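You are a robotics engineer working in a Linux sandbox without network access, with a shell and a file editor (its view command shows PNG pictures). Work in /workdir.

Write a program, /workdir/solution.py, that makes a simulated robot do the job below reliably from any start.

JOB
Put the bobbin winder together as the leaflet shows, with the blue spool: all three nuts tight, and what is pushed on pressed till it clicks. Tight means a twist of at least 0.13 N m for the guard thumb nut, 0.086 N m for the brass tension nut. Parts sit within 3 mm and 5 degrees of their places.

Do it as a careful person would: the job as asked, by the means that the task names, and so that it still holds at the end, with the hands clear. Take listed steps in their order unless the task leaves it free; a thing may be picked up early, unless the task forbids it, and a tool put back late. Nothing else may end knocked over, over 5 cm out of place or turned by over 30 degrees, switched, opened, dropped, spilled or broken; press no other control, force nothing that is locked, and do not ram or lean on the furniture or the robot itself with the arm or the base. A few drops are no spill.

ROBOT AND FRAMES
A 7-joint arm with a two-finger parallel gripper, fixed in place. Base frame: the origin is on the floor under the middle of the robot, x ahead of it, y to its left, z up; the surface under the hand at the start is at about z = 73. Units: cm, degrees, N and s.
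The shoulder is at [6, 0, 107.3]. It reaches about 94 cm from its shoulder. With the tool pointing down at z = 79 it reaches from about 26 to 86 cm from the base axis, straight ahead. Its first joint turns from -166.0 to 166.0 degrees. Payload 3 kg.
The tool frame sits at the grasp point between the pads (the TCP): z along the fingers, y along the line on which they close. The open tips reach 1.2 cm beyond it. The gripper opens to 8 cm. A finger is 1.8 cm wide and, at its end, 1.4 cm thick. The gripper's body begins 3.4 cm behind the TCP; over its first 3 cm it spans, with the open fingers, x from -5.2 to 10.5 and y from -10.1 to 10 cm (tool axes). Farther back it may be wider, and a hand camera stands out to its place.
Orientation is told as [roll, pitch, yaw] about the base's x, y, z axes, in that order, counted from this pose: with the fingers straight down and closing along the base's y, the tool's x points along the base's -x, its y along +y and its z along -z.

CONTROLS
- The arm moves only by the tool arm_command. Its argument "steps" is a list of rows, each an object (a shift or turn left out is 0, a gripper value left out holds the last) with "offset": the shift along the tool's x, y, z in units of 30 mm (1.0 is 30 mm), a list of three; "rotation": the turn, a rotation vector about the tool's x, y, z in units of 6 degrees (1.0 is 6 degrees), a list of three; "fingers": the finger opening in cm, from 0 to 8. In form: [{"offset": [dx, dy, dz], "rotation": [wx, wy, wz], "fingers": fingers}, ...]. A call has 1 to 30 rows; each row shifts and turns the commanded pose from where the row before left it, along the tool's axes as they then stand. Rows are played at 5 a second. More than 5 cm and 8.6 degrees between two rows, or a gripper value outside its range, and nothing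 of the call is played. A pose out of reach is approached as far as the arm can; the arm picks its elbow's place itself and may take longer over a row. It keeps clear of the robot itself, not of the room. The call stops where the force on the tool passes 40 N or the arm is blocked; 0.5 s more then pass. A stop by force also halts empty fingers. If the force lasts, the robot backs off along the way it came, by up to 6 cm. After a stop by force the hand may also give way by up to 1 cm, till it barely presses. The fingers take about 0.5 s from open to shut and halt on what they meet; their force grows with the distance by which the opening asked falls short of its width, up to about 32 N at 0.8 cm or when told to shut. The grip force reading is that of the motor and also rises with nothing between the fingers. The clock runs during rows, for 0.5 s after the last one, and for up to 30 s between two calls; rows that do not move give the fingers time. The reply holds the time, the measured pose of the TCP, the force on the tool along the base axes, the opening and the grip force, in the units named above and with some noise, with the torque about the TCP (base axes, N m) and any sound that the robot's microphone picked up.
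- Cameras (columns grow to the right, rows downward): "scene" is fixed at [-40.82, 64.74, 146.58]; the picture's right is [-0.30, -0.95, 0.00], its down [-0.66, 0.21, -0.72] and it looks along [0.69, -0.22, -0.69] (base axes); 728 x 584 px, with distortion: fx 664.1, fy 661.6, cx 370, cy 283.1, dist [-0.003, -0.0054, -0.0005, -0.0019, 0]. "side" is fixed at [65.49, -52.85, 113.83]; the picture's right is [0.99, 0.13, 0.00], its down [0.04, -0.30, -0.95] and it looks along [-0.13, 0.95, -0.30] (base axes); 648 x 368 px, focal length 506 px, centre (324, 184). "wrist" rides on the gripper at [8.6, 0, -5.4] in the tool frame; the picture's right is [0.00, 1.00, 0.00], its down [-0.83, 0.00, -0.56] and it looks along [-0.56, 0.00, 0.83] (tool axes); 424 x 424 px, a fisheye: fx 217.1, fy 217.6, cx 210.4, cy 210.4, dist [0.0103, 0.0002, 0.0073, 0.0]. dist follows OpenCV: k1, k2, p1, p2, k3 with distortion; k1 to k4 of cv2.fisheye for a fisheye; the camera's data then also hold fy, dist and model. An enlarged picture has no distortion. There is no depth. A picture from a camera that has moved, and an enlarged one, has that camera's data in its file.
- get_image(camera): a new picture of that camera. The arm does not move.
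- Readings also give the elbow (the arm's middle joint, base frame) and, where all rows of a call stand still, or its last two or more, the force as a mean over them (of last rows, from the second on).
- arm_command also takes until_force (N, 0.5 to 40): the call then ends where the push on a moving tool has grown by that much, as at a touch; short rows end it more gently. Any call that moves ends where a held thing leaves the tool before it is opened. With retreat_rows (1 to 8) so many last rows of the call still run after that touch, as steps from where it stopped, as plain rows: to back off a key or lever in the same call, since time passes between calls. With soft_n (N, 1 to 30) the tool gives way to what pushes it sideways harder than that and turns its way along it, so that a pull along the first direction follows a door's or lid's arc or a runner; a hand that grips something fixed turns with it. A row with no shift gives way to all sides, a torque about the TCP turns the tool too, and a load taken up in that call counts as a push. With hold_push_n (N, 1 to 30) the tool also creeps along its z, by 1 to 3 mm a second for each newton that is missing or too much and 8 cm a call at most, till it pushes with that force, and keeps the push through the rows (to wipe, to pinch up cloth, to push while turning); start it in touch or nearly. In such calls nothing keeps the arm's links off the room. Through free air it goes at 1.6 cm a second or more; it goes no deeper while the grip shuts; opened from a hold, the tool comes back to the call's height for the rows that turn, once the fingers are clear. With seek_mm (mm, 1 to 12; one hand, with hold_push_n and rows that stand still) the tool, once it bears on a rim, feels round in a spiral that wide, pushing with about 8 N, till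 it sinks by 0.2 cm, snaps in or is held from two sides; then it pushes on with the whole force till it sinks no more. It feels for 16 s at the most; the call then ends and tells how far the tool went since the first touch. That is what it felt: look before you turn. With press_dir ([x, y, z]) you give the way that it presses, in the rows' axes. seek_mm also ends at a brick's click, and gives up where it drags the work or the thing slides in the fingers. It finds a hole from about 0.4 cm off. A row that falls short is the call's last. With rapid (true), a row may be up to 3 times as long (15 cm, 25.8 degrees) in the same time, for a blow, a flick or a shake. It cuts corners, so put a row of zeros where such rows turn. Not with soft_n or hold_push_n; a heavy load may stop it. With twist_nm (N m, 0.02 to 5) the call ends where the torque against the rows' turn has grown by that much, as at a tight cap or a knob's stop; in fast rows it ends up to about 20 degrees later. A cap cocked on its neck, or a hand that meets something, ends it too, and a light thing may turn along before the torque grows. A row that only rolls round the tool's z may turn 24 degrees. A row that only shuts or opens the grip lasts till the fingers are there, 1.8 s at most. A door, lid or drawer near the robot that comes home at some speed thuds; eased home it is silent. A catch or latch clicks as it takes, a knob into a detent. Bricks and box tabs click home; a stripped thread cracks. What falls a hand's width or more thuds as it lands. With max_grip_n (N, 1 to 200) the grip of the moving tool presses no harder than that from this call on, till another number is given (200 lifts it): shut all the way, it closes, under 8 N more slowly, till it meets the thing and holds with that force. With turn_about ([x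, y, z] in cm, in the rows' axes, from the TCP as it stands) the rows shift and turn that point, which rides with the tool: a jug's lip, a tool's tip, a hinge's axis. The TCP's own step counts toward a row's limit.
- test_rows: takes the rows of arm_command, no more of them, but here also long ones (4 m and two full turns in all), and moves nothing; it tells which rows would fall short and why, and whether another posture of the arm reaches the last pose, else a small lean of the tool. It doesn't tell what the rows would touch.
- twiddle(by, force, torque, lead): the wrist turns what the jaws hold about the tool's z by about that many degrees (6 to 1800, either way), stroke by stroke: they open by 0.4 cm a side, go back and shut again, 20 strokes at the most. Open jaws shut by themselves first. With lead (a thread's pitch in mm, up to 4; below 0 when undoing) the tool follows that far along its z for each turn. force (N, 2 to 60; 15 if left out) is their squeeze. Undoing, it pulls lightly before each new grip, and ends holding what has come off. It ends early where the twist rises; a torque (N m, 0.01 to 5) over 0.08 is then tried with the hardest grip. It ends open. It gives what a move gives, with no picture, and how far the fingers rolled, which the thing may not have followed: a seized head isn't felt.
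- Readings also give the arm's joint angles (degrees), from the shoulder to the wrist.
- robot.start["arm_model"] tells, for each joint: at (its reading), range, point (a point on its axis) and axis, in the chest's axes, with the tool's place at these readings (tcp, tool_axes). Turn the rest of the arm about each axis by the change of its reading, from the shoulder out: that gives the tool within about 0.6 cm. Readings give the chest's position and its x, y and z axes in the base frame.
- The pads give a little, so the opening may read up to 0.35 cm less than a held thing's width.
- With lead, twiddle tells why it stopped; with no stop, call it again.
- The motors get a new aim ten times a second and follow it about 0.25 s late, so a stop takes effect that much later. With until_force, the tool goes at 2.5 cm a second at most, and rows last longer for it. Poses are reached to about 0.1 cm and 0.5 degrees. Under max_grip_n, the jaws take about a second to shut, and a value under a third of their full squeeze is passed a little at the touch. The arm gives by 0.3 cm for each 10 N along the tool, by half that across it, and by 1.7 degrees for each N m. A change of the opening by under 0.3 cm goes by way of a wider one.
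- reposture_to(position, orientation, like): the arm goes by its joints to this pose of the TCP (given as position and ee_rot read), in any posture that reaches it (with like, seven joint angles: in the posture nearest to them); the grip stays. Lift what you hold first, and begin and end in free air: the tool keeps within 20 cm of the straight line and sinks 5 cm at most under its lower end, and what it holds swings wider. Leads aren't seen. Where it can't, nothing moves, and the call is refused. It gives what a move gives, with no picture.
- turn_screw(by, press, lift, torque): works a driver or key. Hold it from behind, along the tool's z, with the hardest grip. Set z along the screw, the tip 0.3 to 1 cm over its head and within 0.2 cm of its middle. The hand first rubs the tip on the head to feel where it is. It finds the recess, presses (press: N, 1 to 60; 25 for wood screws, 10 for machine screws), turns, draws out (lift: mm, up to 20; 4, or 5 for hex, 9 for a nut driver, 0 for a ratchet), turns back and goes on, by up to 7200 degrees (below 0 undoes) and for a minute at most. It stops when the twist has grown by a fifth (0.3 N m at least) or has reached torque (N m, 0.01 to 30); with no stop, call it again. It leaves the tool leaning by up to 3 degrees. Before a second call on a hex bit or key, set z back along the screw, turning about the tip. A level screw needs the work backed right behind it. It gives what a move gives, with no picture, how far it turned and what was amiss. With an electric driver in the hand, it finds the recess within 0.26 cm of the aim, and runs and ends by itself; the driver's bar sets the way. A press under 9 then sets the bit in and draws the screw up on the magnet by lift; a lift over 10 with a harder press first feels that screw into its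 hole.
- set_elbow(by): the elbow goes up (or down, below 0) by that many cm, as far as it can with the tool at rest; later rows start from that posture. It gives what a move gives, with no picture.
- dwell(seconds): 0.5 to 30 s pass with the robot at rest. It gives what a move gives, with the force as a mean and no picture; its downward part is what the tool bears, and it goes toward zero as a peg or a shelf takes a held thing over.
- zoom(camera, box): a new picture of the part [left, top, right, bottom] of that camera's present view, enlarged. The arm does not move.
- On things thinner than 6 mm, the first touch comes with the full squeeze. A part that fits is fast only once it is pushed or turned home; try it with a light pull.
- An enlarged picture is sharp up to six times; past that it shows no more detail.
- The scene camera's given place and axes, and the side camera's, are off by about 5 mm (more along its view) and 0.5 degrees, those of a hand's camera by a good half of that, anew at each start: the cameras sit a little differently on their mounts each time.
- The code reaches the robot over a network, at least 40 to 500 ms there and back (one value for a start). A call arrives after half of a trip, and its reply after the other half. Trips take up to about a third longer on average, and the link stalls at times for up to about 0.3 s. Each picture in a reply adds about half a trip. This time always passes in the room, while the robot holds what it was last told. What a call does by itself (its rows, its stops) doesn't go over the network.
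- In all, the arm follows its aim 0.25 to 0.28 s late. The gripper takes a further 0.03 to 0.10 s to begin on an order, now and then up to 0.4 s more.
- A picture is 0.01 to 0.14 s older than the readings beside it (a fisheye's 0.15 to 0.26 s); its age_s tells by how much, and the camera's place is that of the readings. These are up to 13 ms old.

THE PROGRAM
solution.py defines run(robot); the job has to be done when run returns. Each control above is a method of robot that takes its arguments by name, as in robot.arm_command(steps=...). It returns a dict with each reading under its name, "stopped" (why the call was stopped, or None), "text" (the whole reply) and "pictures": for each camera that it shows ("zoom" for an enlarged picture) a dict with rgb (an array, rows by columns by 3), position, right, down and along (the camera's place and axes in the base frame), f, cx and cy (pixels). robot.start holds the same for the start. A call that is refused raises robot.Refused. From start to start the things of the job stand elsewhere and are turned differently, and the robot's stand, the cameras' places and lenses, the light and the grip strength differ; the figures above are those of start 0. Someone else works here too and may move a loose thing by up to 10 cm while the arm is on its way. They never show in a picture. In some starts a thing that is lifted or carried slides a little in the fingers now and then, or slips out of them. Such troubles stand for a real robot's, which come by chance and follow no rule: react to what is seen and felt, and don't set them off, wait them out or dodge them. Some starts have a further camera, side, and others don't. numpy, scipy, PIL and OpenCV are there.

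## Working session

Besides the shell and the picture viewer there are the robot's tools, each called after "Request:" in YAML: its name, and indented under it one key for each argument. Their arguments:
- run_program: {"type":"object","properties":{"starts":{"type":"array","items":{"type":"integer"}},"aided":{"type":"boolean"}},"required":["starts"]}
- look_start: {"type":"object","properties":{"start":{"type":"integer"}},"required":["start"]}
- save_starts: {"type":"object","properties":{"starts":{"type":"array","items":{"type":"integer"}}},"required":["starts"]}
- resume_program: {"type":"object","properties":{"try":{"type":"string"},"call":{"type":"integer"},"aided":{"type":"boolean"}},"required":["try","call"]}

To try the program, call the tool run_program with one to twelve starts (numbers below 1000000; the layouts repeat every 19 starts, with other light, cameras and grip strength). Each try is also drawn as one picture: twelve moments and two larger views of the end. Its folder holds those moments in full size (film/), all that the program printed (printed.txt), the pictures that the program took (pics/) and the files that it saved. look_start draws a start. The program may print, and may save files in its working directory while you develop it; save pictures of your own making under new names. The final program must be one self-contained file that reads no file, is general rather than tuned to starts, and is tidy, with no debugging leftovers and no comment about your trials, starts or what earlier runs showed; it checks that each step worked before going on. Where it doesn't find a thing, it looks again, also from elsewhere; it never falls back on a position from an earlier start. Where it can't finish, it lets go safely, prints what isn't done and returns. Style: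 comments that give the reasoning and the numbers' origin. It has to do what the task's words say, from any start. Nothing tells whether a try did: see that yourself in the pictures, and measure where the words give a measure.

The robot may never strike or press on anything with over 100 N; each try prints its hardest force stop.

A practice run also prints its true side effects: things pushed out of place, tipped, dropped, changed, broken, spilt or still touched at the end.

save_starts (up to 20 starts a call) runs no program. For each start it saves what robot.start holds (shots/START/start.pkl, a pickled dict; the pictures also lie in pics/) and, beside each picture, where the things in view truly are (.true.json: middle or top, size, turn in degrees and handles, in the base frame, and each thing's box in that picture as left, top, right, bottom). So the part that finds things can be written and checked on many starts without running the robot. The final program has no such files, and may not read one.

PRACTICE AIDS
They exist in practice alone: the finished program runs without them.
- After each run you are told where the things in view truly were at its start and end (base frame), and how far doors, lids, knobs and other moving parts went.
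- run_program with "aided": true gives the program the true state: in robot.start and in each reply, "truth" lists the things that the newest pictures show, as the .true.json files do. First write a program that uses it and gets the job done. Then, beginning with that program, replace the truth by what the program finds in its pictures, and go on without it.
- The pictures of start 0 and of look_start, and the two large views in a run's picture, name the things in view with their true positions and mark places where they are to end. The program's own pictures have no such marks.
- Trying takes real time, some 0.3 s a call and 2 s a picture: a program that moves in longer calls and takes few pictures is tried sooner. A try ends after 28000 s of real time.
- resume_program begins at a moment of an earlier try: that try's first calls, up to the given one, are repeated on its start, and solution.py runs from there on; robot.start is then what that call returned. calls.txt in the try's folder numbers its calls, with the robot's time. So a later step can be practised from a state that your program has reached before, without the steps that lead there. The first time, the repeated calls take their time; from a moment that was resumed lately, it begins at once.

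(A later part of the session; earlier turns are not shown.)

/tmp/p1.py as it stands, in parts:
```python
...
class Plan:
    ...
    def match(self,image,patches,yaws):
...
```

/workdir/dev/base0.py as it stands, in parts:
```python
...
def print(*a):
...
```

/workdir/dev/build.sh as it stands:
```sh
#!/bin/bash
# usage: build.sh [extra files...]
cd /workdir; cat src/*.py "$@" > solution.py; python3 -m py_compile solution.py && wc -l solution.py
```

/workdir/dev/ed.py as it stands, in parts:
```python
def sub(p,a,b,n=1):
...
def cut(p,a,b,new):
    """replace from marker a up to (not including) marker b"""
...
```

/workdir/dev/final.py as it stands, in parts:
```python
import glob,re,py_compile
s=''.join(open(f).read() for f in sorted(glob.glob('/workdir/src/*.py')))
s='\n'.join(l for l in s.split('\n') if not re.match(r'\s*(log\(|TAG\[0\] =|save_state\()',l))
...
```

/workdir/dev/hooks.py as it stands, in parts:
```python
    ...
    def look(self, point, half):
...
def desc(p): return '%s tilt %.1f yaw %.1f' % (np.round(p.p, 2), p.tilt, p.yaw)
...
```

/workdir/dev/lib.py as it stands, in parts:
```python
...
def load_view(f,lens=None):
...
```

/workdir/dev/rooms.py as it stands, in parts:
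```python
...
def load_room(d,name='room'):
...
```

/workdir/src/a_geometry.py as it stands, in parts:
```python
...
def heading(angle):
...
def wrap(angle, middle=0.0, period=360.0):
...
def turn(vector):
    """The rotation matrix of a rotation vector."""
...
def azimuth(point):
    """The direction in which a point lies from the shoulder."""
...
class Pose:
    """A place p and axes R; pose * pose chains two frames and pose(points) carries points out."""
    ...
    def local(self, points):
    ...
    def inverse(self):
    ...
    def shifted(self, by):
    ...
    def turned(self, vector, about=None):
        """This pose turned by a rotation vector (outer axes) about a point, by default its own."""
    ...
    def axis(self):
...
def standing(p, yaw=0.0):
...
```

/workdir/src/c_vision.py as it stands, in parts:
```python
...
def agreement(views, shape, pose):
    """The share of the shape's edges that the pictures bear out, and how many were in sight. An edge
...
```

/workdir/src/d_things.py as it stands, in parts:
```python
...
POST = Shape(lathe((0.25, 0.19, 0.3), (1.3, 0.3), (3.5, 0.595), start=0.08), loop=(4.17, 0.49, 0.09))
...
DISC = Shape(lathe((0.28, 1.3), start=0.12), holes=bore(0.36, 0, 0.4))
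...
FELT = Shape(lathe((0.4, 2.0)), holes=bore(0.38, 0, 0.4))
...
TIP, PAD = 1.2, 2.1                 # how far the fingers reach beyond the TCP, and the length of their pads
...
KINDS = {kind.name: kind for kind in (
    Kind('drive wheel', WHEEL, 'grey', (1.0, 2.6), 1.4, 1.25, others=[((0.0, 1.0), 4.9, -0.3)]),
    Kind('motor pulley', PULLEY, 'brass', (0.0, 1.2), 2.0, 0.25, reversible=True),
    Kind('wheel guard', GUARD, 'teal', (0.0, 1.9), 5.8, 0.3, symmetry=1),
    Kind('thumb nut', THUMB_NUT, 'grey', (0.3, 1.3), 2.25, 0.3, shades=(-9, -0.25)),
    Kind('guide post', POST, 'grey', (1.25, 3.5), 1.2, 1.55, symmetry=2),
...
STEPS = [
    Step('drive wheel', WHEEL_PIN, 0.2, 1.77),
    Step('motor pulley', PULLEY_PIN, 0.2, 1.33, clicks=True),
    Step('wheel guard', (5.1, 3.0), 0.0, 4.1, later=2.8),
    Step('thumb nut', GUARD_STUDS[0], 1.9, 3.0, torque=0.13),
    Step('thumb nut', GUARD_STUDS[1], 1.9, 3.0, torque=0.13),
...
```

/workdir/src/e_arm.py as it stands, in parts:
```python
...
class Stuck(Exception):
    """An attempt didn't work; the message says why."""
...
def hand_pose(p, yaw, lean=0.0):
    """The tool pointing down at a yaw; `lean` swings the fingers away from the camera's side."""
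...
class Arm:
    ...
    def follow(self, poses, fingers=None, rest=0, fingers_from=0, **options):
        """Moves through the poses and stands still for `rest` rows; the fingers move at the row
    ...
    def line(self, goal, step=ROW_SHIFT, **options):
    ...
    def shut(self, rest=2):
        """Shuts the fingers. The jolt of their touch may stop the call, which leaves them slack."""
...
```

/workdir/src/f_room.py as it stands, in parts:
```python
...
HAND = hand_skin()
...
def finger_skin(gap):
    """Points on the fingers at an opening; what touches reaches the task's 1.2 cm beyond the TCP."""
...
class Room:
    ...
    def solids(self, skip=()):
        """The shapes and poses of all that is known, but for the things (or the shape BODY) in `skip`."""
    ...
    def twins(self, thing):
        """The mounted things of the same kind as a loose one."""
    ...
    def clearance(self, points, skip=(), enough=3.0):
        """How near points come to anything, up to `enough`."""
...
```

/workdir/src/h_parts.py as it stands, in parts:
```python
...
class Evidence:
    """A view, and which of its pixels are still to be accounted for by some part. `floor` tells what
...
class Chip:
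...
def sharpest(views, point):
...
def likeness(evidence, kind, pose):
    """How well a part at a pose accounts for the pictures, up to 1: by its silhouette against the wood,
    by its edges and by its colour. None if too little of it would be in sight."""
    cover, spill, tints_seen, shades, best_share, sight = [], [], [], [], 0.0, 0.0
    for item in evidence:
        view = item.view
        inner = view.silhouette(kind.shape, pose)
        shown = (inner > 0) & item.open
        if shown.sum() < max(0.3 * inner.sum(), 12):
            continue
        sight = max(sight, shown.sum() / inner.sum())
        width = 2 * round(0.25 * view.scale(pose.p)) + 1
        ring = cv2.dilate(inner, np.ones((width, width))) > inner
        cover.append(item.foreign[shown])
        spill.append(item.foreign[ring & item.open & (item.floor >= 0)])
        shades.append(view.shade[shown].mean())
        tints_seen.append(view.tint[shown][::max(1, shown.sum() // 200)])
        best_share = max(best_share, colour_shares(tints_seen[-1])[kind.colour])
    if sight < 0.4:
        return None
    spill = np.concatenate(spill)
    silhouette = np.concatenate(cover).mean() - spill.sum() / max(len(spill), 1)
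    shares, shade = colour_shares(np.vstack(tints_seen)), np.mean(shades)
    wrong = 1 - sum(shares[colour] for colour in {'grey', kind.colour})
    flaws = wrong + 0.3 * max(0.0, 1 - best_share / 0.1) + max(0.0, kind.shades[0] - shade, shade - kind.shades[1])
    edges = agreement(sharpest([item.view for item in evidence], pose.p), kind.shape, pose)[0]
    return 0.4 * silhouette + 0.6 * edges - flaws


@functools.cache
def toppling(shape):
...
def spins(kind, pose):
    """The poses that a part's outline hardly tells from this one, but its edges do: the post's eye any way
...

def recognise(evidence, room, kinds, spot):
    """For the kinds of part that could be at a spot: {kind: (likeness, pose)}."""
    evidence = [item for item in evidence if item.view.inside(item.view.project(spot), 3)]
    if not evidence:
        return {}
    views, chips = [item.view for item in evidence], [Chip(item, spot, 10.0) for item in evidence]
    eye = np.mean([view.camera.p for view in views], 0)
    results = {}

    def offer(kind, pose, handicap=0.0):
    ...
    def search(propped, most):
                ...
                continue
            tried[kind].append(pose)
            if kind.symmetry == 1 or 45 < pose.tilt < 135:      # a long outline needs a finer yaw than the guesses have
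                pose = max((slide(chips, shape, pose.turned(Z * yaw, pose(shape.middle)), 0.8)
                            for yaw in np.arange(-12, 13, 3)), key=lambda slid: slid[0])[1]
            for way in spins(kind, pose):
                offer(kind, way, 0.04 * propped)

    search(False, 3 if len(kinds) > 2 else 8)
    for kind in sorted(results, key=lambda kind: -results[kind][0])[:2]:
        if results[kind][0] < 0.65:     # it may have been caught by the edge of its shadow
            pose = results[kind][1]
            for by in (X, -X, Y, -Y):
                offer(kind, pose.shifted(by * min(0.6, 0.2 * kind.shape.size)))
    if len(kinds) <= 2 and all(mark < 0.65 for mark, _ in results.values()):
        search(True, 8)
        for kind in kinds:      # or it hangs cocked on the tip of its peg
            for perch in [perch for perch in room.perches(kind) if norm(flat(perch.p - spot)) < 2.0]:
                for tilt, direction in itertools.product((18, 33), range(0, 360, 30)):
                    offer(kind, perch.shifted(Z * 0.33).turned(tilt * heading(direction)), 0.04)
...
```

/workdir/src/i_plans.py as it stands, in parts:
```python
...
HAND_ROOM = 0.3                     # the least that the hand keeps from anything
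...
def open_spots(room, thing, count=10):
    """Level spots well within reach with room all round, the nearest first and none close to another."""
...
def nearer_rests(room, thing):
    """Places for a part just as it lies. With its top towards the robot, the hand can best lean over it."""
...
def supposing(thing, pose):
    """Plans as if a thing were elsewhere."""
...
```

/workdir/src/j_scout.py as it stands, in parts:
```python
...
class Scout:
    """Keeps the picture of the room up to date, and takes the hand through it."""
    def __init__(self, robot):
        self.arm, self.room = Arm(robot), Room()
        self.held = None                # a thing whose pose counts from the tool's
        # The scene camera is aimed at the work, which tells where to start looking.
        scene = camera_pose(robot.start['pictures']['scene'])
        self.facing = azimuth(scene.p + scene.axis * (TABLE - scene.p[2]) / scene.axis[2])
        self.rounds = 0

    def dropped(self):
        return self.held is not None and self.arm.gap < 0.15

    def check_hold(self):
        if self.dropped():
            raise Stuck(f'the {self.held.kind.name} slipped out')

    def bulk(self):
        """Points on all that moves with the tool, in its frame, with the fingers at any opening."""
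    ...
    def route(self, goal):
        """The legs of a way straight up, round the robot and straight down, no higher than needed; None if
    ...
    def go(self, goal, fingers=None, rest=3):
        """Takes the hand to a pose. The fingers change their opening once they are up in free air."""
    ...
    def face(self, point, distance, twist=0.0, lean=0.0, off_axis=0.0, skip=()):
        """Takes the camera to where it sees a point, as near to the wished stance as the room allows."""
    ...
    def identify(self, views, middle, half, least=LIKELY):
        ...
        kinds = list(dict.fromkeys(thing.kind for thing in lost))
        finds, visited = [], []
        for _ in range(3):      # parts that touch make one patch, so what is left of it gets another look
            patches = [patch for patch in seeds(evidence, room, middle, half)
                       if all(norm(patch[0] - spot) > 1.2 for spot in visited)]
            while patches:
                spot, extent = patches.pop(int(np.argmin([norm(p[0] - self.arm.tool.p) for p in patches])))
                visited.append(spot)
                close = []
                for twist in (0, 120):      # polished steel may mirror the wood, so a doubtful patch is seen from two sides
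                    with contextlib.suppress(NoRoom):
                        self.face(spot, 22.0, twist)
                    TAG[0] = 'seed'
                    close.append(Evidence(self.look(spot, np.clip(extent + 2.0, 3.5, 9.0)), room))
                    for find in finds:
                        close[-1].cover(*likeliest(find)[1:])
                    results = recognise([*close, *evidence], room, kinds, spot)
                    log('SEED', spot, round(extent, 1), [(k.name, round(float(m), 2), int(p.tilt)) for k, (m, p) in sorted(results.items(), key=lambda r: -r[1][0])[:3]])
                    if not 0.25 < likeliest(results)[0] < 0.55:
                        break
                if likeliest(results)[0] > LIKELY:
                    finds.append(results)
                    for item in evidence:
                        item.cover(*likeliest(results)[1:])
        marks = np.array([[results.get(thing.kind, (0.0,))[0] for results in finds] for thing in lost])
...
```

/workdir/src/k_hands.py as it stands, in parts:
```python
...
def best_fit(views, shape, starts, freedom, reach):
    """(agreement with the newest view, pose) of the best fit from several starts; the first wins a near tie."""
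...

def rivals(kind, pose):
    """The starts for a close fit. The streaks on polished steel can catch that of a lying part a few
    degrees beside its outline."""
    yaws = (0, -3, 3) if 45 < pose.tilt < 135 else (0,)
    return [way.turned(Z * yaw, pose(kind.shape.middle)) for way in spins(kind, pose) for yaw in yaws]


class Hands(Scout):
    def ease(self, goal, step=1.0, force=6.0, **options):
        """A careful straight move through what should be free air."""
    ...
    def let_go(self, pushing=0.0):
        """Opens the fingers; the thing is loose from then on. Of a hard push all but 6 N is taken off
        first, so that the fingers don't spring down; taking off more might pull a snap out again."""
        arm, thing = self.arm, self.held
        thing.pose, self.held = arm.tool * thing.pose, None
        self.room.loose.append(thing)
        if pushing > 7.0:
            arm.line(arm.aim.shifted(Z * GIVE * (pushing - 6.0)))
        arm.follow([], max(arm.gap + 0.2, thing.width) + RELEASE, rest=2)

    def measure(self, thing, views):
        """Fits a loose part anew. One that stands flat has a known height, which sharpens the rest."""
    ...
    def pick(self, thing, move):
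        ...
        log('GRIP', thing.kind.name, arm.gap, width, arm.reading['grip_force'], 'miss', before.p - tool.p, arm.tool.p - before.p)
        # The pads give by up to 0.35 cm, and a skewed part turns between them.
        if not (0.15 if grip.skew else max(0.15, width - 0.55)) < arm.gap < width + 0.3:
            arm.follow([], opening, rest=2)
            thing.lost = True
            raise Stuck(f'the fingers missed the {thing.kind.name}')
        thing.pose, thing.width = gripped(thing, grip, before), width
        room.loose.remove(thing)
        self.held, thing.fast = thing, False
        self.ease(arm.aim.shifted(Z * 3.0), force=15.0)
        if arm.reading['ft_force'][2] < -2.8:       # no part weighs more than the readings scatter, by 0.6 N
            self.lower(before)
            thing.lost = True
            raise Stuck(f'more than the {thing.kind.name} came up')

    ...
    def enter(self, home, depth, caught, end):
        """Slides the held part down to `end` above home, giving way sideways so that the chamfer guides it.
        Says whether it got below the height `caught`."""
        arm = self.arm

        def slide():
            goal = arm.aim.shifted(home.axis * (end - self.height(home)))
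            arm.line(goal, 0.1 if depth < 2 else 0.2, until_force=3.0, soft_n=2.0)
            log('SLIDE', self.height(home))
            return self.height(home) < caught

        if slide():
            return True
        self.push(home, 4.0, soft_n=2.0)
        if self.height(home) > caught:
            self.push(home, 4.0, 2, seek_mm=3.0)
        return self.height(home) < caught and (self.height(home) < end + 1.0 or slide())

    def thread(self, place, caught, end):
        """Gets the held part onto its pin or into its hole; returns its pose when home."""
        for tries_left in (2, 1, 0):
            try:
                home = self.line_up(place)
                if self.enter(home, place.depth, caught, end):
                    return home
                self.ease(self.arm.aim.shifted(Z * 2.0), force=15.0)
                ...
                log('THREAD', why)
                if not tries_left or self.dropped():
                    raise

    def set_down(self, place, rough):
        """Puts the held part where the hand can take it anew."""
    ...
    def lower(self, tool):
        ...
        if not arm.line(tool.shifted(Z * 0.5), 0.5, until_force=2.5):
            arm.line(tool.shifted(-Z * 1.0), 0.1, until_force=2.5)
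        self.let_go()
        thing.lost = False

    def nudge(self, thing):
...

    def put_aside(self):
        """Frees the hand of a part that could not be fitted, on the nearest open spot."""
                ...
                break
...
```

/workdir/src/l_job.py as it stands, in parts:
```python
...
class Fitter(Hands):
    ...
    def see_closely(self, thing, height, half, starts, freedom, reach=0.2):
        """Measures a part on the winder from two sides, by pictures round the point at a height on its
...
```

```bash
cd /workdir; cat > /tmp/t6.py <<'E'
exec(open('/workdir/dev/rooms.py').read())
import time
def log(*a): pass
def V(run,*ns): return [load_view('/workdir/runs/%s/v/%04d.pkl'%(run,n)) for n in ns]
def climb(views,kind,pose,freedom):
    shape=kind.shape
    for _ in range(4):
        middle=pose(shape.middle)
        starts=spins(kind,pose)+[pose.turned(by*axis,middle) for axis in pose.R.T for by in (-6,6)]+[pose.shifted(by*pose.axis) for by in (-.25,.25)]
        pose=best_fit(views,shape,starts,freedom,0.2)[1]
    return pose
def pin(run,k,ns):
    room=load_room(run,'room%d'%k);step=STEPS[k]
    th=[t for t in room.loose if t.kind is step.kind][0];shape=th.shape
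    views=V(run,*ns)
    for v in views: v.blockers=room.solids([th,*room.twins(th)])
    home=room.body*step.seat;length=step.depth+step.short;out=[]
    for off in (0,11,22,33):
        t0=time.time()
        starts=[home.shifted(Z*h) for h in np.arange(0,length,0.3)]
        starts += [start.turned(tilt * heading(a+off),home(Z*length)) for start in starts[-3::2] for tilt in (10, 20) for a in range(0, 360, 45)]
        starts += [room.body * twin.pose for twin in room.twins(th) if shape is DISC]
        fr=(0.1,0.1,1,10,10,20)
        m,p=best_fit(views,shape,starts,fr,min(0.17*shape.size,0.6));m0=np.mean([agreement([v],shape,p)[0] for v in views])
        p=climb(views,th.kind,p,fr)
        out.append('%.2f>%.2f z%.2f t%d'%(m0,np.mean([agreement([v],shape,p)[0] for v in views]),home.local(p.p)[2],p.tilt))
    print(run,step.kind.name,ns,out,round(time.time()-t0,1))
pin('028_start127',5,(381,383))
import re,glob
for d in sorted(glob.glob('/workdir/runs/02[4578]_*')):
    run=os.path.basename(d);k=None;L=open(d+'/log.txt').read().split('\n');cl=[];n=0
    for l in L:
        if l.startswith('STEP'): k=int(l.split()[1])
        m=re.match(r'   #(\d+) look (\w+) .* ([\d.]+)$',l)
        if m and m[2]=='close': cl.append(int(m[1]));half=float(m[3])
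        if l.startswith('NOTE close') and half not in (2.5,5.0) and n<4 and os.path.exists(d+'/v/%04d.pkl'%cl[-1]):
            n+=1;pin(run,k,tuple(cl[-2:])); print('      was',l[11:])
E
python3 /tmp/t6.py 2>&1 | cut -c1-200
```

```text
028_start127 guide post (381, 383) ['0.58>0.75 z0.54 t16', '0.66>0.75 z0.54 t16', '0.54>0.65 z0.70 t15', '0.41>0.72 z0.56 t16'] 1.6
024_start106 tension disc (640, 642) ['0.35>0.43 z-0.10 t19', '0.35>0.43 z-0.10 t19', '0.35>0.43 z-0.10 t19', '0.35>0.43 z-0.10 t19'] 1.2
      was tension disc [66.72 40.85 78.03] tilt 3.0 yaw 121.1 [0.3, 0.31]
025_start108 wheel guard (163, 165) ['0.87>0.87 z-0.03 t0', '0.87>0.87 z-0.03 t0', '0.87>0.87 z-0.03 t0', '0.87>0.87 z-0.03 t0'] 2.6
      was wheel guard [45.24 49.77 77.27] tilt 0.6 yaw -33.9 [0.84, 0.89]
025_start108 thumb nut (270, 272) ['0.23>0.33 z-0.64 t13', '0.23>0.33 z-0.64 t13', '0.23>0.33 z-0.64 t13', '0.23>0.33 z-0.64 t13'] 1.2
      was thumb nut [49.45 46.82 79.26] tilt 3.2 yaw -33.2 [0.26, 0.19]
025_start108 felt pad (4867, 4869) ['0.71>0.71 z0.01 t1', '0.71>0.71 z0.01 t1', '0.71>0.71 z0.01 t1', '0.71>0.71 z0.01 t1'] 1.6
      was felt pad [33.92 57.25 79.63] tilt 1.8 yaw -34.0 [0.81, 0.62]
025_start108 blue spool (4896, 4898) ['0.74>0.74 z5.82 t13', '0.75>0.75 z5.82 t13', '0.75>0.75 z5.82 t13', '0.75>0.75 z5.82 t13'] 2.4
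      was blue spool [33.81 57.37 81.09] tilt 1.7 yaw -33.6 [0.36, 0.31]
025_start109 motor pulley (137, 139) ['0.27>0.27 z0.44 t25', '0.28>0.30 z0.46 t28', '0.28>0.27 z0.51 t28', '0.29>0.30 z0.44 t29'] 1.2
      was motor pulley [62.29 36.63 77.41] tilt 2.4 yaw -40.6 [0.26, 0.24]
025_start110 guide post (537, 539) ['0.19>0.22 z0.12 t20', '0.22>0.22 z0.62 t23', '0.24>0.23 z0.49 t20', '0.21>0.24 z-0.25 t16'] 1.7
      was guide post [41.14 53.86 78.53] tilt 16.7 yaw -48.3 [0.22, 0.06]
025_start110 speed knob (721, 723) ['0.16>0.15 z0.62 t41', '0.15>0.16 z1.31 t33', '0.17>0.18 z1.17 t34', '0.15>0.18 z1.11 t33'] 1.1
      was speed knob [45.82 48.55 77.35] tilt 2.1 yaw -51.5 [0.11, 0.06]
025_start110 tension disc (848, 850) ['0.77>0.78 z-0.34 t1', '0.77>0.78 z-0.34 t1', '0.77>0.78 z-0.34 t1', '0.77>0.78 z-0.34 t1'] 1.2
      was tension disc [37.4  59.09 78.4 ] tilt 4.2 yaw -52.0 [0.4, 0.37]
025_start110 spool pin (1079, 1081) ['0.33>0.32 z-0.00 t0', '0.38>0.41 z-0.09 t20', '0.41>0.43 z-0.13 t21', '0.33>0.32 z-0.00 t0'] 1.5
      was spool pin [41.48 65.56 77.31] tilt 0.4 yaw -51.5 [0.28, 0.32]
025_start111 bobbin (474, 476) ['0.29>0.31 z0.12 t6', '0.29>0.31 z0.12 t6', '0.29>0.31 z0.12 t6', '0.29>0.31 z0.12 t6'] 1.5
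      was bobbin [38.46 43.67 80.01] tilt 0.8 yaw -53.6 [0.31, 0.29]
025_start111 spring (946, 948) ['0.45>0.72 z-0.39 t1', '0.45>0.72 z-0.39 t1', '0.45>0.72 z-0.39 t1', '0.45>0.72 z-0.39 t1'] 1.4
      was spring [25.48 49.2  78.55] tilt 2.0 yaw -53.5 [0.5, 0.45]
025_start111 brass nut (1395, 1397) ['0.19>0.20 z0.03 t2', '0.19>0.20 z0.03 t2', '0.19>0.20 z0.03 t2', '0.23>0.24 z0.38 t30'] 1.2
      was brass nut [25.5  49.08 80.21] tilt 1.7 yaw -53.5 [0.22, 0.2]
025_start112 tension disc (597, 599) ['0.72>0.72 z-0.34 t1', '0.72>0.72 z-0.34 t1', '0.72>0.72 z-0.34 t1', '0.72>0.72 z-0.34 t1'] 1.3
      was tension disc [45.   56.5  78.23] tilt 5.9 yaw -39.2 [0.68, 0.43]
025_start112 tension disc (623, 625) ['0.27>0.32 z0.48 t26', '0.27>0.32 z0.48 t26', '0.27>0.32 z0.48 t26', '0.27>0.32 z0.48 t26'] 1.2
      was tension disc [45.07 56.55 78.57] tilt 1.3 yaw -37.4 [0.33, 0.23]
025_start113 speed knob (451, 453) ['0.22>0.24 z1.20 t38', '0.22>0.26 z1.10 t36', '0.19>0.22 z1.10 t27', '0.19>0.20 z1.11 t31'] 1.2
      was speed knob [48.58 36.41 78.35] tilt 0.8 yaw -44.7 [0.15, 0.14]
025_start113 spring (1461, 1463) ['0.27>0.28 z0.02 t6', '0.27>0.28 z0.02 t6', '0.27>0.28 z0.02 t6', '0.27>0.28 z0.02 t6'] 1.1
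      was spring [38.93 45.91 78.8 ] tilt 1.8 yaw -44.8 [0.31, 0.23]
025_start114 drive wheel (114, 116) ['0.30>0.30 z1.39 t15', '0.29>0.28 z1.25 t11', '0.29>0.29 z1.33 t16', '0.30>0.30 z1.38 t16'] 2.1
      was drive wheel [52.96 45.44 77.47] tilt 2.5 yaw -31.0 [0.24, 0.26]
025_start114 guide post (441, 443) ['0.22>0.23 z1.42 t20', '0.19>0.20 z1.14 t20', '0.19>0.19 z1.44 t12', '0.21>0.23 z1.71 t19'] 1.7
      was guide post [44.46 41.91 78.5 ] tilt 15.3 yaw -37.1 [0.29, 0.07]
025_start114 speed knob (573, 575) ['0.18>0.18 z0.72 t35', '0.18>0.17 z0.74 t35', '0.16>0.18 z1.24 t33', '0.18>0.17 z0.69 t43'] 1.2
      was speed knob [50.56 38.45 77.44] tilt 1.4 yaw -31.6 [0.13, 0.09]
025_start114 spool pin (867, 869) ['0.29>0.29 z0.06 t1', '0.29>0.29 z0.06 t1', '0.29>0.29 z0.06 t1', '0.29>0.29 z0.06 t1'] 1.3
      was spool pin [40.65 52.91 77.41] tilt 0.3 yaw -31.4 [0.25, 0.32]
025_start115 motor pulley (153, 155) ['0.30>0.31 z0.35 t31', '0.31>0.33 z0.85 t25', '0.30>0.30 z0.53 t26', '0.30>0.30 z0.84 t27'] 1.2
      was motor pulley [30.58 49.67 78.27] tilt 14.7 yaw 56.3 [0.36, 0.25]
025_start115 wheel guard (338, 340) ['0.39>0.38 z-0.04 t5', '0.39>0.38 z-0.04 t5', '0.39>0.38 z-0.04 t5', '0.39>0.38 z-0.04 t5'] 2.6
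      was wheel guard [32.17 51.64 77.14] tilt 4.7 yaw 53.5 [0.32, 0.47]
025_start115 speed knob (598, 600) ['0.18>0.19 z0.81 t33', '0.18>0.22 z0.86 t43', '0.18>0.20 z0.82 t36', '0.18>0.19 z0.90 t36'] 1.2
      was speed knob [39.39 49.47 78.48] tilt 15.5 yaw 62.4 [0.14, 0.11]
025_start115 brass nut (930, 932) ['0.26>0.35 z-0.40 t11', '0.26>0.35 z-0.40 t11', '0.26>0.35 z-0.40 t11', '0.26>0.35 z-0.40 t11'] 1.2
      was brass nut [31.3  38.62 80.19] tilt 3.3 yaw 53.1 [0.27, 0.23]
028_start127 guide post (381, 383) ['0.58>0.75 z0.54 t16', '0.66>0.75 z0.54 t16', '0.54>0.65 z0.70 t15', '0.41>0.72 z0.56 t16'] 1.6
      was guide post [37.27 45.92 78.51] tilt 20.1 yaw -28.9 [0.38, 0.37]
028_start128 blue spool (695, 697) ['0.30>0.34 z-0.63 t5', '0.30>0.34 z-0.63 t5', '0.30>0.34 z-0.63 t5', '0.30>0.34 z-0.63 t5'] 2.2
      was blue spool [53.92 43.5  79.74] tilt 4.9 yaw -40.7 [0.32, 0.34]
028_start131 tension disc (495, 497) ['0.30>0.36 z-0.12 t26', '0.30>0.36 z-0.12 t26', '0.30>0.36 z-0.12 t26', '0.30>0.36 z-0.12 t26'] 1.2
      was tension disc [44.99 56.61 77.79] tilt 13.7 yaw -36.8 [0.34, 0.29]
028_start131 tension disc (570, 572) ['0.85>0.85 z-0.43 t0', '0.85>0.85 z-0.43 t0', '0.85>0.85 z-0.43 t0', '0.85>0.85 z-0.43 t0'] 1.2
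      was tension disc [45.06 56.5  77.95] tilt 0.2 yaw 97.3 [0.88, 0.85]
028_start131 tension disc (766, 768) ['0.83>0.83 z-0.36 t0', '0.83>0.83 z-0.36 t0', '0.83>0.83 z-0.36 t0', '0.83>0.83 z-0.36 t0'] 1.1
      was tension disc [45.06 56.47 78.02] tilt 0.8 yaw 97.3 [0.84, 0.78]
028_start131 tension disc (937, 939) ['0.86>0.86 z-0.41 t0', '0.86>0.86 z-0.41 t0', '0.86>0.86 z-0.41 t0', '0.86>0.86 z-0.41 t0'] 1.2
      was tension disc [45.07 56.51 77.97] tilt 0.3 yaw 97.3 [0.9, 0.85]
028_start133 spring (501, 503) ['0.46>0.57 z-0.59 t2', '0.46>0.57 z-0.59 t2', '0.46>0.57 z-0.59 t2', '0.46>0.57 z-0.59 t2'] 1.1
      was spring [39.02 45.59 78.86] tilt 2.7 yaw -31.0 [0.53, 0.47]
```

```bash
cd /workdir; cat dev/ed.py; cat > /tmp/e1.py <<'E'
exec(open('/workdir/dev/ed.py').read())
S='/workdir/src/'
# recognition
sub(S+'h_parts.py','''    edges = agreement(sharpest([item.view for item in evidence], pose.p), kind.shape, pose)[0]
    return 0.4 * silhouette + 0.6 * edges - flaws
''','''    edges = agreement(sharpest([item.view for item in evidence], pose.p), kind.shape, pose)[0]
    if kind.shape is DISC and pose.tilt > 45:       # its upright face mirrors the wood
        silhouette = max(silhouette, 2 * edges - 1)
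    return 0.4 * silhouette + 0.6 * edges - flaws
''')
sub(S+'h_parts.py','''def recognise(evidence, room, kinds, spot):
    """For the kinds of part that could be at a spot: {kind: (likeness, pose)}."""''','''def recognise(evidence, room, kinds, spot, earlier=None):
    """For the kinds of part that could be at a spot: {kind: (likeness, pose)}. `earlier` is such a result from
    fewer pictures."""''')
sub(S+'h_parts.py','''    search(False, 3 if len(kinds) > 2 else 8)
''','''    search(False, 3 if len(kinds) > 2 else 8)
    for kind, (_, pose) in (earlier or {}).items():
        offer(kind, pose, 0.04)
''')
sub(S+'j_scout.py','''                close = []
                for twist in (0, 120):''','''                close, results = [], None
                for twist in (0, 120):''')
sub(S+'j_scout.py','results = recognise([*close, *evidence], room, kinds, spot)','results = recognise([*close, *evidence], room, kinds, spot, results)')
# slips
sub(S+'j_scout.py','''        self.held = None                # a thing whose pose counts from the tool's
''','''        self.held = None                # a thing whose pose counts from the tool's
        self.firm_gap = 0.0             # the opening at which the fingers met it
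''')
sub(S+'j_scout.py','''        return self.held is not None and self.arm.gap < 0.15

    def check_hold(self):
        if self.dropped():
            raise Stuck(f'the {self.held.kind.name} slipped out')
''','''        return self.held is not None and self.arm.gap < 0.07        # the post's wire, the thinnest thing, gives 0.12

    def slipped(self):
        """Whether the held part is gone or only caught by something thinner, as a disc by its faces."""
        return self.dropped() or self.held is not None and self.arm.gap < self.firm_gap - 0.45

    def check_hold(self):
        if self.slipped():
            raise Stuck(f'the {self.held.kind.name} slipped ' + ('out' if self.dropped() else 'in the fingers'))
''')
sub(S+'k_hands.py','''        self.held, thing.fast = thing, False
''','''        self.held, self.firm_gap, thing.fast = thing, arm.gap, False
''')
sub(S+'k_hands.py','''                if not tries_left or self.dropped():''','''                if not tries_left or self.slipped():''')
sub(S+'k_hands.py','''            arm.line(tool.shifted(-Z * 1.0), 0.1, until_force=2.5)
        self.let_go()
''','''            arm.line(tool.shifted(-Z * 1.0), 0.1, until_force=2.5)
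        self.check_hold()
        self.let_go()
''')
cut(S+'k_hands.py','    def put_aside(self):',None,'''    def lay_down(self):
        """Puts down a part that may sit anyhow in the fingers. The hand is canted, or a disc could stay on its edge."""
        arm, room, thing = self.arm, self.room, self.held
        thing.pose = thing.pose.shifted(Z * thing.shape.size)       # it may hang that much lower
        self.firm_gap, hanging = 0.0, self.bulk()[:, 2].max()
        with supposing(thing, arm.tool * thing.pose):
            spots = open_spots(room, thing)
        for spot, twist, cant in itertools.product(spots, (0, 90, -90), (15, -15)):
            tool = hand_pose(spot + Z * (TIP + 0.7), azimuth(spot) + twist) * Pose((0, 0, 0), turn(X * cant))
            above = tool.shifted(Z * (hanging + 1.0))
            if (room.clearance(tool(HAND)) > HAND_ROOM and room.clearance(tool(finger_skin(5.0))) > -0.3
                    and self.route(above)):
                log('NOTE lay down', thing.kind.name, spot, twist, cant)
                self.go(above)
                arm.line(tool, 0.2, until_force=2.0)
                thing.pose = arm.tool.inverse() * standing(spot, 0.0)
                self.let_go()
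                return self.ease(arm.aim.shifted(Z * 6.0), 1.5)

    def put_aside(self):
        """Frees the hand of a part that could not be fitted, on the nearest open spot."""
        arm, room, thing = self.arm, self.room, self.held
        with supposing(thing, arm.tool * thing.pose):
            places = nearer_rests(room, thing)
        for place in places:
            if self.held and not self.slipped():
                with contextlib.suppress(Stuck):
                    self.set_down(place, True)
        if self.slipped():
            thing.either_way = thing.kind.reversible
        if self.held and not self.dropped():
            with contextlib.suppress(Stuck):
                self.lay_down()
        if self.held:
            self.let_go()
        thing.lost = True

''')
sub(S+'l_job.py','''        arm, thing = self.arm, self.held
        arm.follow([], rest=3)
        if self.dropped():
            self.let_go()
            thing.lost, thing.either_way = True, thing.kind.reversible
        elif thing:
            self.put_aside()
''','''        arm = self.arm
        arm.follow([], rest=3)
        if self.held:
            self.put_aside()
''')
# cocked parts
sub(S+'k_hands.py','''def rivals(kind, pose):''','''def climbed(views, kind, pose, freedom):
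    """A better fit near a pose. Among the streaks of polished steel, a fit only finds edges that are very near."""
    for _ in range(4):
        starts = spins(kind, pose) + [pose.shifted(by * pose.axis) for by in (-0.25, 0.25)]
        starts += [pose.turned(by * axis, pose(kind.shape.middle)) for axis in pose.R.T for by in (-6, 6)]
        pose = best_fit(views, kind.shape, starts, freedom, 0.2)[1]
    return pose


def rivals(kind, pose):''')
E
sed -n 1,30p dev/ed.py >/dev/null
```

```text
def sub(p,a,b,n=1):
    p='/workdir/'+p;s=open(p).read();assert s.count(a)>=1,(p,a);open(p,'w').write(s.replace(a,b) if n==0 else s.replace(a,b,n))
def cut(p,a,b,new):
    """replace from marker a up to (not including) marker b"""
    p='/workdir/'+p;s=open(p).read();i=s.index(a);j=s.index(b,i+1) if b else len(s);open(p,'w').write(s[:i]+new+s[j:])
```

```bash
cd /workdir; python3 - <<'E'
s=open('/tmp/e1.py').read()
s=s.replace("S='/workdir/src/'","S='src/'")
s=s.replace('''spot + Z * (TIP + 0.7), azimuth''','''spot + Z * (TIP + 1.0), azimuth''')
s=s.replace('''            if (room.clearance(tool(HAND)) > HAND_ROOM and room.clearance(tool(finger_skin(5.0))) > -0.3
                    and self.route(above)):''','''            if room.clearance(tool(np.vstack([HAND, finger_skin(4.0)]))) > 0.1 and self.route(above):''')
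s=s.replace('''        with supposing(thing, arm.tool * thing.pose):
            places = nearer_rests(room, thing)
        for place in places:''','''        with supposing(thing, arm.tool * thing.pose):
            places = [] if self.slipped() else nearer_rests(room, thing)
        for place in places:''')
s+='''
sub(S+'l_job.py',"""    def see_closely(self, thing, height, half, starts, freedom, reach=0.2):
        \\"\\"\\"Measures a part on the winder from two sides, by pictures round the point at a height on its
        axis. Returns their agreement.\\"\\"\\"
""","""    def see_closely(self, thing, height, half, starts, freedom, reach=0.2):
        \\"\\"\\"Measures a part on the winder from two sides, by pictures round the point at a height on its
        axis. Returns the pictures.\\"\\"\\"
""")
sub(S+'l_job.py',"""        return np.mean([agreement([view], thing.shape, thing.pose)[0] for view in views])
""","""        return views
""")
cut(S+'l_job.py',"        starts += [starts[-1].turned(tilt","        if thing.lost:\\n            thing.pose = last","""        starts += [start.turned(tilt * heading(a), home(Z * length))        # cocked on the tip, or in the mouth
                   for start in starts[-3::2] for tilt in (10, 20) for a in range(0, 360, 45)]
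        starts += [self.room.body * twin.pose for twin in self.room.twins(thing) if shape is DISC]
        thing.pose, freedom = home, (0.1, 0.1, 1.0, 10.0, 10.0, 20.0)
        with contextlib.suppress(NoRoom):
            views = self.see_closely(thing, shape.middle[2] + length / 2, shape.size + length / 2 + 0.5, starts, freedom,
                                     min(0.17 * shape.size, 0.6))
            thing.pose = climbed(views, thing.kind, thing.pose, freedom)
            mark = np.mean([agreement([view], shape, thing.pose)[0] for view in views])
            log('NOTE climbed', desc(thing.pose), mark)
            thing.lost = mark < 0.55 or thing.pose.p[2] < home.p[2] - 0.25      # the bare fittings give up to 0.46
""")
'''
open('/tmp/e1.py','w').write(s)
E
python3 /tmp/e1.py && dev/build.sh dev/hooks.py && sed -n '/def seek_on_pin/,/def square/p' src/l_job.py && cat > /tmp/t7.py <<'E'
exec(open('/workdir/dev/rooms.py').read())
def log(*a): pass
def V(run,*ns): return [load_view('/workdir/runs/%s/v/%04d.pkl'%(run,n)) for n in ns]
run='028_start131';room=load_room(run,'room9');kind=KINDS['tension disc']
for t in room.loose:
    if t.kind is kind: t.lost=True
for f,c in (((941,943),(945,947)),((958,960,962),(969,971)),((958,960,962),(973,975))):
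    far=[Evidence(v,room) for v in V(run,*f)];close=[Evidence(v,room) for v in V(run,*c)]
    spot=close[0].view.d['point'];r=None
    for k in (1,2):
        r=recognise([*close[:k],*far],room,[kind],spot,r);print(c,[(round(m,2),p.p,round(p.tilt)) for m,p in r.values()])
E
python3 /tmp/t7.py
```

```text
2717 solution.py
    def seek_on_pin(self, thing, step):
        """A part that is lost near its pin may have fallen onto it, where the search takes it for a fitting."""
        last, home, length, shape = thing.pose, self.room.body * step.seat, step.depth + step.short, thing.shape
        starts = [home.shifted(Z * height) for height in np.arange(0, length, 0.3)]
        starts += [start.turned(tilt * heading(a), home(Z * length))        # cocked on the tip, or in the mouth
                   for start in starts[-3::2] for tilt in (10, 20) for a in range(0, 360, 45)]
        starts += [self.room.body * twin.pose for twin in self.room.twins(thing) if shape is DISC]
        thing.pose, freedom = home, (0.1, 0.1, 1.0, 10.0, 10.0, 20.0)
        with contextlib.suppress(NoRoom):
            views = self.see_closely(thing, shape.middle[2] + length / 2, shape.size + length / 2 + 0.5, starts, freedom,
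                                     min(0.17 * shape.size, 0.6))
            thing.pose = climbed(views, thing.kind, thing.pose, freedom)
            mark = np.mean([agreement([view], shape, thing.pose)[0] for view in views])
            log('NOTE climbed', desc(thing.pose), mark)
            thing.lost = mark < 0.55 or thing.pose.p[2] < home.p[2] - 0.25      # the bare fittings give up to 0.46
        if thing.lost:
            thing.pose = last

    def square(self, post, home, tool):
(945, 947) [(np.float64(0.47), array([40.719, 50.264, 74.231]), 87)]
(945, 947) [(np.float64(0.42), array([40.676, 50.305, 74.203]), 90)]
(969, 971) [(np.float64(0.53), array([67.28 , 43.326, 74.354]), 95)]
(969, 971) [(np.float64(0.15), array([67.215, 43.215, 74.143]), 96)]
(973, 975) [(np.float64(0.38), array([53.149, 29.062, 74.244]), 95)]
(973, 975) []
```

```bash
cd /workdir; cat > dev/swivel.py <<'E'

# ---- swivel injection (development only) ----
_done = set()
_pick0 = Hands.pick
def _pick(self, thing, move):
    arm, room = self.arm, self.room
    if thing.shape is POST and thing not in _done and thing.pose.tilt < 5:
        _done.add(thing)
        self.face(thing.middle, 20.0); v = self.look(thing.middle, 3.5, [thing]); self.measure(thing, [v])
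        yaw = min((thing.pose.yaw + k for k in (0, 180)), key=lambda y: abs(wrap(y - azimuth(thing.pose.p) - 45)))
        tool = hand_pose(thing.pose(Z * (3.7 + TIP)), yaw)
        self.go(tool.shifted(Z * 6), 2.0); self.ease(tool); arm.shut()
        log('NOTE eye grip', arm.gap)
        thing.pose = arm.tool.inverse() * thing.pose.shifted(Z * 2.15); room.loose.remove(thing)
        self.held, self.firm_gap = thing, 1.12
        arm.line(arm.aim.shifted(Z * 3))
        return self.check_hold()
    _pick0(self, thing, move)
    if thing.shape in (DISC, FELT) and thing not in _done:
        _done.add(thing)
        with supposing(thing, arm.tool * thing.pose):
            spot = open_spots(room, thing)[0]
        tool = hand_pose(spot + Z * 1.0, azimuth(spot)) * Pose((0, 0, 0), turn(X * 17))
        self.go(tool.shifted(Z * 3))
        # the disc is laid flat and taken again with a canted hand, which stands it up
        self.arm.line(tool.shifted(Z * 0.6), 0.2, until_force=4)
        arm.follow([], arm.gap + 0.6, rest=2); arm.shut()
        log('NOTE swivel', arm.gap)
        arm.line(arm.aim.shifted(Z * 3))
        self.check_hold()
Hands.pick = _pick
_survey0 = Scout.survey
def _survey(self):
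    _survey0(self)
    STEPS[:] = [s for s in STEPS if s.kind.name in ('guide post', 'tension disc', 'spool pin', 'felt pad')]
Scout.survey = _survey
E
cat dev/build.sh; dev/build.sh dev/hooks.py dev/swivel.py
```

```text
#!/bin/bash
# usage: build.sh [extra files...]
cd /workdir; cat src/*.py "$@" > solution.py; python3 -m py_compile solution.py && wc -l solution.py
2753 solution.py
```

Request:
run_program:
  starts: [5,6,7]
  aided: true

```text
start 5: the program ran to its end; ended at 1274 s after 554 calls; force stops 0; side effects: none; picture: runs/029_start5/film.png
truly, at the start (base frame, cm): bobbin winder body middle [53.6, 30.2, 77.1], turned -89.0 degrees; drive wheel middle [41.5, 19.5, 74.9], turned 22.0 degrees; wheel guard middle [61.7, 9.1, 74.7], turned 22.0 degrees; tension disc middle [40.9, 53.8, 74.8], turned -94.0 degrees; tension disc middle [41.3, 59.8, 74.8], turned -94.0 degrees; tension spring middle [66.3, 62.5, 74.5], turned -16.0 degrees; felt pad middle [51.1, 63.1, 74.8], turned -94.0 degrees; tall blue spool middle [65.9, 55.6, 76.4], turned -141.0 degrees; motor pulley middle [51.9, -11.5, 74.4], turned -176.0 degrees; guard thumb nut middle [62.5, -14.9, 73.6], turned -175.0 degrees; guard thumb nut middle [57.8, -1.9, 74.4], turned -58.0 degrees; empty bobbin middle [39.2, 34.6, 73.5], turned -35.0 degrees; speed knob middle [74.2, -8.0, 73.9], turned -131.0 degrees; thread guide post middle [62.8, -4.2, 74.4], turned -117.0 degrees; brass tension nut middle [59.5, 62.5, 74.4], turned 135.0 degrees; spool pin middle [50.4, 54.1, 78.6], turned -94.0 degrees
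truly, at the end (base frame, cm): bobbin winder body middle [53.6, 30.2, 77.1], turned -89.0 degrees; drive wheel middle [41.5, 19.5, 74.9], turned 22.0 degrees; wheel guard middle [61.7, 9.1, 74.7], turned 22.0 degrees; tension disc middle [49.2, 36.2, 78.2], turned 123.0 degrees; tension disc middle [49.3, 36.1, 78.6], turned -139.0 degrees; tension spring middle [66.3, 62.5, 74.5], turned -16.0 degrees; felt pad middle [56.5, 38.8, 79.7], turned -130.0 degrees; tall blue spool middle [65.8, 55.6, 76.4], turned -141.0 degrees; motor pulley middle [51.9, -11.5, 74.4], turned -176.0 degrees; guard thumb nut middle [62.5, -14.9, 73.6], turned -175.0 degrees; guard thumb nut middle [57.8, -1.9, 74.4], turned -58.0 degrees; empty bobbin middle [39.2, 34.7, 73.5], turned -35.0 degrees; speed knob middle [74.2, -8.0, 73.9], turned -131.0 degrees; thread guide post middle [49.1, 29.7, 79.7], turned -89.0 degrees; brass tension nut middle [59.4, 62.5, 74.4], turned 135.0 degrees; spool pin middle [56.5, 38.8, 81.9], turned -111.0 degrees
An attempt at the guide post failed: the guide post is not where it was.
An attempt at the guide post failed: there is no way to take the guide post as it lies.
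An attempt at the guide post failed: there is no way to take the guide post as it lies.
An attempt at the tension disc failed: the tension disc slipped out.
An attempt at the tension disc failed: the tension disc slipped out.
An attempt at the tension disc failed: the tension disc slipped out.
An attempt at the tension disc failed: the fingers missed the tension disc.
An attempt at the felt pad failed: the felt pad slipped out.
The bobbin winder is put together.

start 6: the program ran to its end; ended at 808 s after 397 calls; force stops 0; side effects: none; picture: runs/029_start6/film.png
truly, at the start (base frame, cm): bobbin winder body middle [52.5, 44.1, 77.1], turned -48.0 degrees; drive wheel middle [47.7, 28.2, 74.9], turned -170.0 degrees; wheel guard middle [83.7, 30.0, 74.5], turned 73.0 degrees; tension disc middle [28.5, 46.2, 74.8], turned -45.0 degrees; tension disc middle [24.3, 50.4, 74.8], turned -45.0 degrees; tension spring middle [35.4, 62.2, 74.5], turned 49.0 degrees; felt pad middle [28.1, 60.0, 74.8], turned -45.0 degrees; tall blue spool middle [33.1, 48.6, 76.4], turned 55.0 degrees; motor pulley middle [58.8, 25.1, 73.6], turned 75.0 degrees; guard thumb nut middle [59.1, 13.1, 74.4], turned 178.0 degrees; guard thumb nut middle [67.3, 44.6, 73.6], turned 24.0 degrees; empty bobbin middle [60.5, 17.9, 74.3], turned -125.0 degrees; speed knob middle [87.3, 9.5, 74.7], turned -141.0 degrees; thread guide post middle [75.2, 9.2, 74.4], turned -176.0 degrees; brass tension nut middle [18.3, 47.3, 73.6], turned -157.0 degrees; spool pin middle [34.5, 53.6, 78.6], turned -45.0 degrees
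truly, at the end (base frame, cm): bobbin winder body middle [52.5, 44.0, 77.1], turned -49.0 degrees; drive wheel middle [47.7, 28.2, 74.9], turned -170.0 degrees; wheel guard middle [83.7, 30.0, 74.5], turned 73.0 degrees; tension disc middle [45.4, 45.8, 78.2], turned 114.0 degrees; tension disc middle [45.4, 45.7, 78.6], turned -147.0 degrees; tension spring middle [34.9, 62.6, 74.5], turned 48.0 degrees; felt pad middle [49.1, 52.4, 79.7], turned -108.0 degrees; tall blue spool middle [32.4, 49.2, 76.4], turned 55.0 degrees; motor pulley middle [58.8, 25.1, 73.6], turned 75.0 degrees; guard thumb nut middle [59.1, 13.1, 74.4], turned 178.0 degrees; guard thumb nut middle [67.3, 44.6, 73.6], turned 24.0 degrees; empty bobbin middle [60.5, 17.9, 74.3], turned -125.0 degrees; speed knob middle [87.3, 9.5, 74.7], turned -141.0 degrees; thread guide post middle [49.4, 40.7, 79.7], turned -56.0 degrees; brass tension nut middle [18.3, 47.3, 73.6], turned -157.0 degrees; spool pin middle [49.1, 52.3, 81.9], turned -47.0 degrees
An attempt at the tension disc failed: the tension disc slipped out.
An attempt at the tension disc failed: the tension disc slipped out.
An attempt at the felt pad failed: the felt pad slipped out.
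The bobbin winder is put together.

start 7: the program ran to its end; ended at 1042 s after 472 calls; force stops 0; side effects: none; picture: runs/029_start7/film.png
truly, at the start (base frame, cm): bobbin winder body middle [38.2, 39.5, 77.1], turned 32.0 degrees; drive wheel middle [68.6, 29.3, 75.7], turned -156.0 degrees; wheel guard middle [78.3, 9.9, 73.9], turned 43.0 degrees; tension disc middle [14.7, 52.3, 74.8], turned -45.0 degrees; tension disc middle [10.4, 56.6, 74.8], turned -45.0 degrees; tension spring middle [37.1, 81.2, 73.7], turned 1.0 degrees; felt pad middle [14.3, 66.1, 74.8], turned -45.0 degrees; tall blue spool middle [35.8, 72.5, 74.7], turned 138.0 degrees; motor pulley middle [58.9, 20.6, 74.4], turned 159.0 degrees; guard thumb nut middle [56.4, 30.0, 74.4], turned 131.0 degrees; guard thumb nut middle [63.4, -1.3, 73.6], turned 74.0 degrees; empty bobbin middle [61.4, 33.2, 74.3], turned -29.0 degrees; speed knob middle [75.1, 23.9, 74.7], turned -112.0 degrees; thread guide post middle [55.8, 37.1, 74.4], turned -89.0 degrees; brass tension nut middle [17.5, 69.7, 74.4], turned 40.0 degrees; spool pin middle [20.7, 59.8, 78.6], turned -45.0 degrees
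truly, at the end (base frame, cm): bobbin winder body middle [38.2, 39.4, 77.1], turned 31.0 degrees; drive wheel middle [68.6, 29.3, 75.7], turned -156.0 degrees; wheel guard middle [78.3, 9.9, 73.9], turned 43.0 degrees; tension disc middle [35.3, 32.8, 78.2], turned -163.0 degrees; tension disc middle [35.3, 32.7, 78.6], turned -172.0 degrees; tension spring middle [37.1, 81.2, 73.7], turned 1.0 degrees; felt pad middle [29.3, 37.6, 79.7], turned -131.0 degrees; tall blue spool middle [35.8, 72.5, 74.7], turned 138.0 degrees; motor pulley middle [58.9, 20.6, 74.4], turned 159.0 degrees; guard thumb nut middle [56.4, 30.0, 74.4], turned 131.0 degrees; guard thumb nut middle [63.4, -1.3, 73.6], turned 74.0 degrees; empty bobbin middle [61.4, 33.2, 74.3], turned -29.0 degrees; speed knob middle [75.1, 23.9, 74.7], turned -112.0 degrees; thread guide post middle [41.0, 35.9, 79.7], turned -148.0 degrees; brass tension nut middle [16.7, 69.9, 74.4], turned 39.0 degrees; spool pin middle [29.4, 37.6, 81.9], turned -58.0 degrees
An attempt at the guide post failed: the guide post slipped in the fingers.
An attempt at the tension disc failed: the tension disc slipped out.
An attempt at the tension disc failed: the tension disc slipped out.
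An attempt at the spool pin failed: the spool pin lies otherwise than it seemed to.
An attempt at the spool pin failed: there is no way to take the spool pin as it lies.
An attempt at the felt pad failed: the felt pad slipped out.
An attempt at the felt pad failed: the hand did not get through (stopped in row 4: the force on the tool changed by as much as was asked; the commanded pose now lies on the row's line, as far along as the tool got).
An attempt at the felt pad failed: the hand did not get through (stopped in row 5: the force on the tool changed by as much as was asked; the commanded pose now lies on the row's line, as far along as the tool got).
The bobbin winder is put together.
```

```bash
cd /workdir; for s in 5 6 7; do echo == $s; grep -E "NOTE|STUCK|STEP|THREAD" runs/029_start$s/log.txt | cut -c1-170; done
```

```text
== 5
STEP 0 guide post call 82 t 226.7 cpu 85.92
STUCK the guide post is not where it was
NOTE close guide post [49.42 29.45 77.71] tilt 18.8 yaw -67.1 [0.27, 0.09]
NOTE climbed [49.46 29.41 77.56] tilt 18.7 yaw -56.2 0.19
STUCK there is no way to take the guide post as it lies
NOTE nudge guide post [36.41 32.04 73.68] tilt 89.1 yaw 99.5 from [35.81 34.51 74.46] tilt 180.0 yaw -134.5 by [ 2.85 -2.81  0.  ]
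STUCK there is no way to take the guide post as it lies
NOTE close guide post [49.42 29.7  77.77] tilt 20.6 yaw -70.4 [0.2, 0.1]
NOTE climbed [49.42 29.38 77.64] tilt 18.3 yaw -59.2 0.2
NOTE close guide post [49.05 29.66 77.4 ] tilt 0.0 yaw 89.2 [0.73, 0.63]
NOTE post off by -1.08
STEP 1 tension disc call 270 t 713.3 cpu 197.0
NOTE swivel 0.0
STUCK the tension disc slipped out
STEP 2 tension disc call 338 t 857.8 cpu 205.51
NOTE swivel 0.0
STUCK the tension disc slipped out
THREAD the tension disc slipped out
STUCK the tension disc slipped out
STUCK the fingers missed the tension disc
STEP 3 spool pin call 459 t 1106.8 cpu 222.66
NOTE close spool pin [56.48 38.76 77.41] tilt 0.9 yaw 75.3 [0.72, 0.8]
STEP 4 felt pad call 495 t 1169.2 cpu 223.61
NOTE swivel 0.0
STUCK the felt pad slipped out
== 6
STEP 0 guide post call 86 t 229.4 cpu 80.3
NOTE eye grip 1.05
THREAD the guide post is not in the fingers as it should be
NOTE close guide post [49.42 40.73 77.25] tilt 0.0 yaw -55.7 [0.79, 0.68]
NOTE post off by -7.4
NOTE close guide post [49.46 40.74 77.25] tilt 0.0 yaw -55.2 [0.84, 0.75]
NOTE post off by -6.89
NOTE close guide post [49.42 40.7  77.26] tilt 0.0 yaw -51.7 [0.85, 0.74]
NOTE post off by -3.41
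NOTE close guide post [49.41 40.69 77.25] tilt 0.0 yaw -56.3 [0.86, 0.75]
NOTE post off by -7.94
STEP 1 tension disc call 177 t 405.5 cpu 83.96
NOTE swivel 0.0
STUCK the tension disc slipped out
STEP 2 tension disc call 232 t 503.5 cpu 86.77
NOTE swivel 0.0
STUCK the tension disc slipped out
STEP 3 spool pin call 297 t 632.0 cpu 93.81
NOTE close spool pin [49.06 52.4  77.36] tilt 0.5 yaw 101.7 [0.84, 0.87]
STEP 4 felt pad call 333 t 691.6 cpu 94.91
NOTE swivel 0.0
STUCK the felt pad slipped out
== 7
STEP 0 guide post call 84 t 238.6 cpu 85.59
NOTE eye grip 0.14
STUCK the guide post slipped in the fingers
NOTE lay down guide post [35.64 52.07 73.06] 0 15
NOTE close guide post [40.96 35.89 77.33] tilt 0.0 yaw 33.3 [0.78, 0.79]
NOTE post off by 1.74
STEP 1 tension disc call 224 t 550.6 cpu 134.54
NOTE swivel 0.0
STUCK the tension disc slipped out
STEP 2 tension disc call 283 t 663.4 cpu 139.28
NOTE swivel 0.01
STUCK the tension disc slipped out
STEP 3 spool pin call 341 t 773.7 cpu 144.73
STUCK the spool pin lies otherwise than it seemed to
STUCK there is no way to take the spool pin as it lies
NOTE close spool pin [29.34 37.58 77.39] tilt 0.1 yaw 106.7 [0.89, 0.86]
STEP 4 felt pad call 391 t 899.0 cpu 417.88
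NOTE swivel 0.0
STUCK the felt pad slipped out
STUCK the hand did not get through (stopped in row 4: the force on the tool changed by as much as was asked; the commanded pose now lies on the row's line, as far along a
STUCK the hand did not get through (stopped in row 5: the force on the tool changed by as much as was asked; the commanded pose now lies on the row's line, as far along a
```

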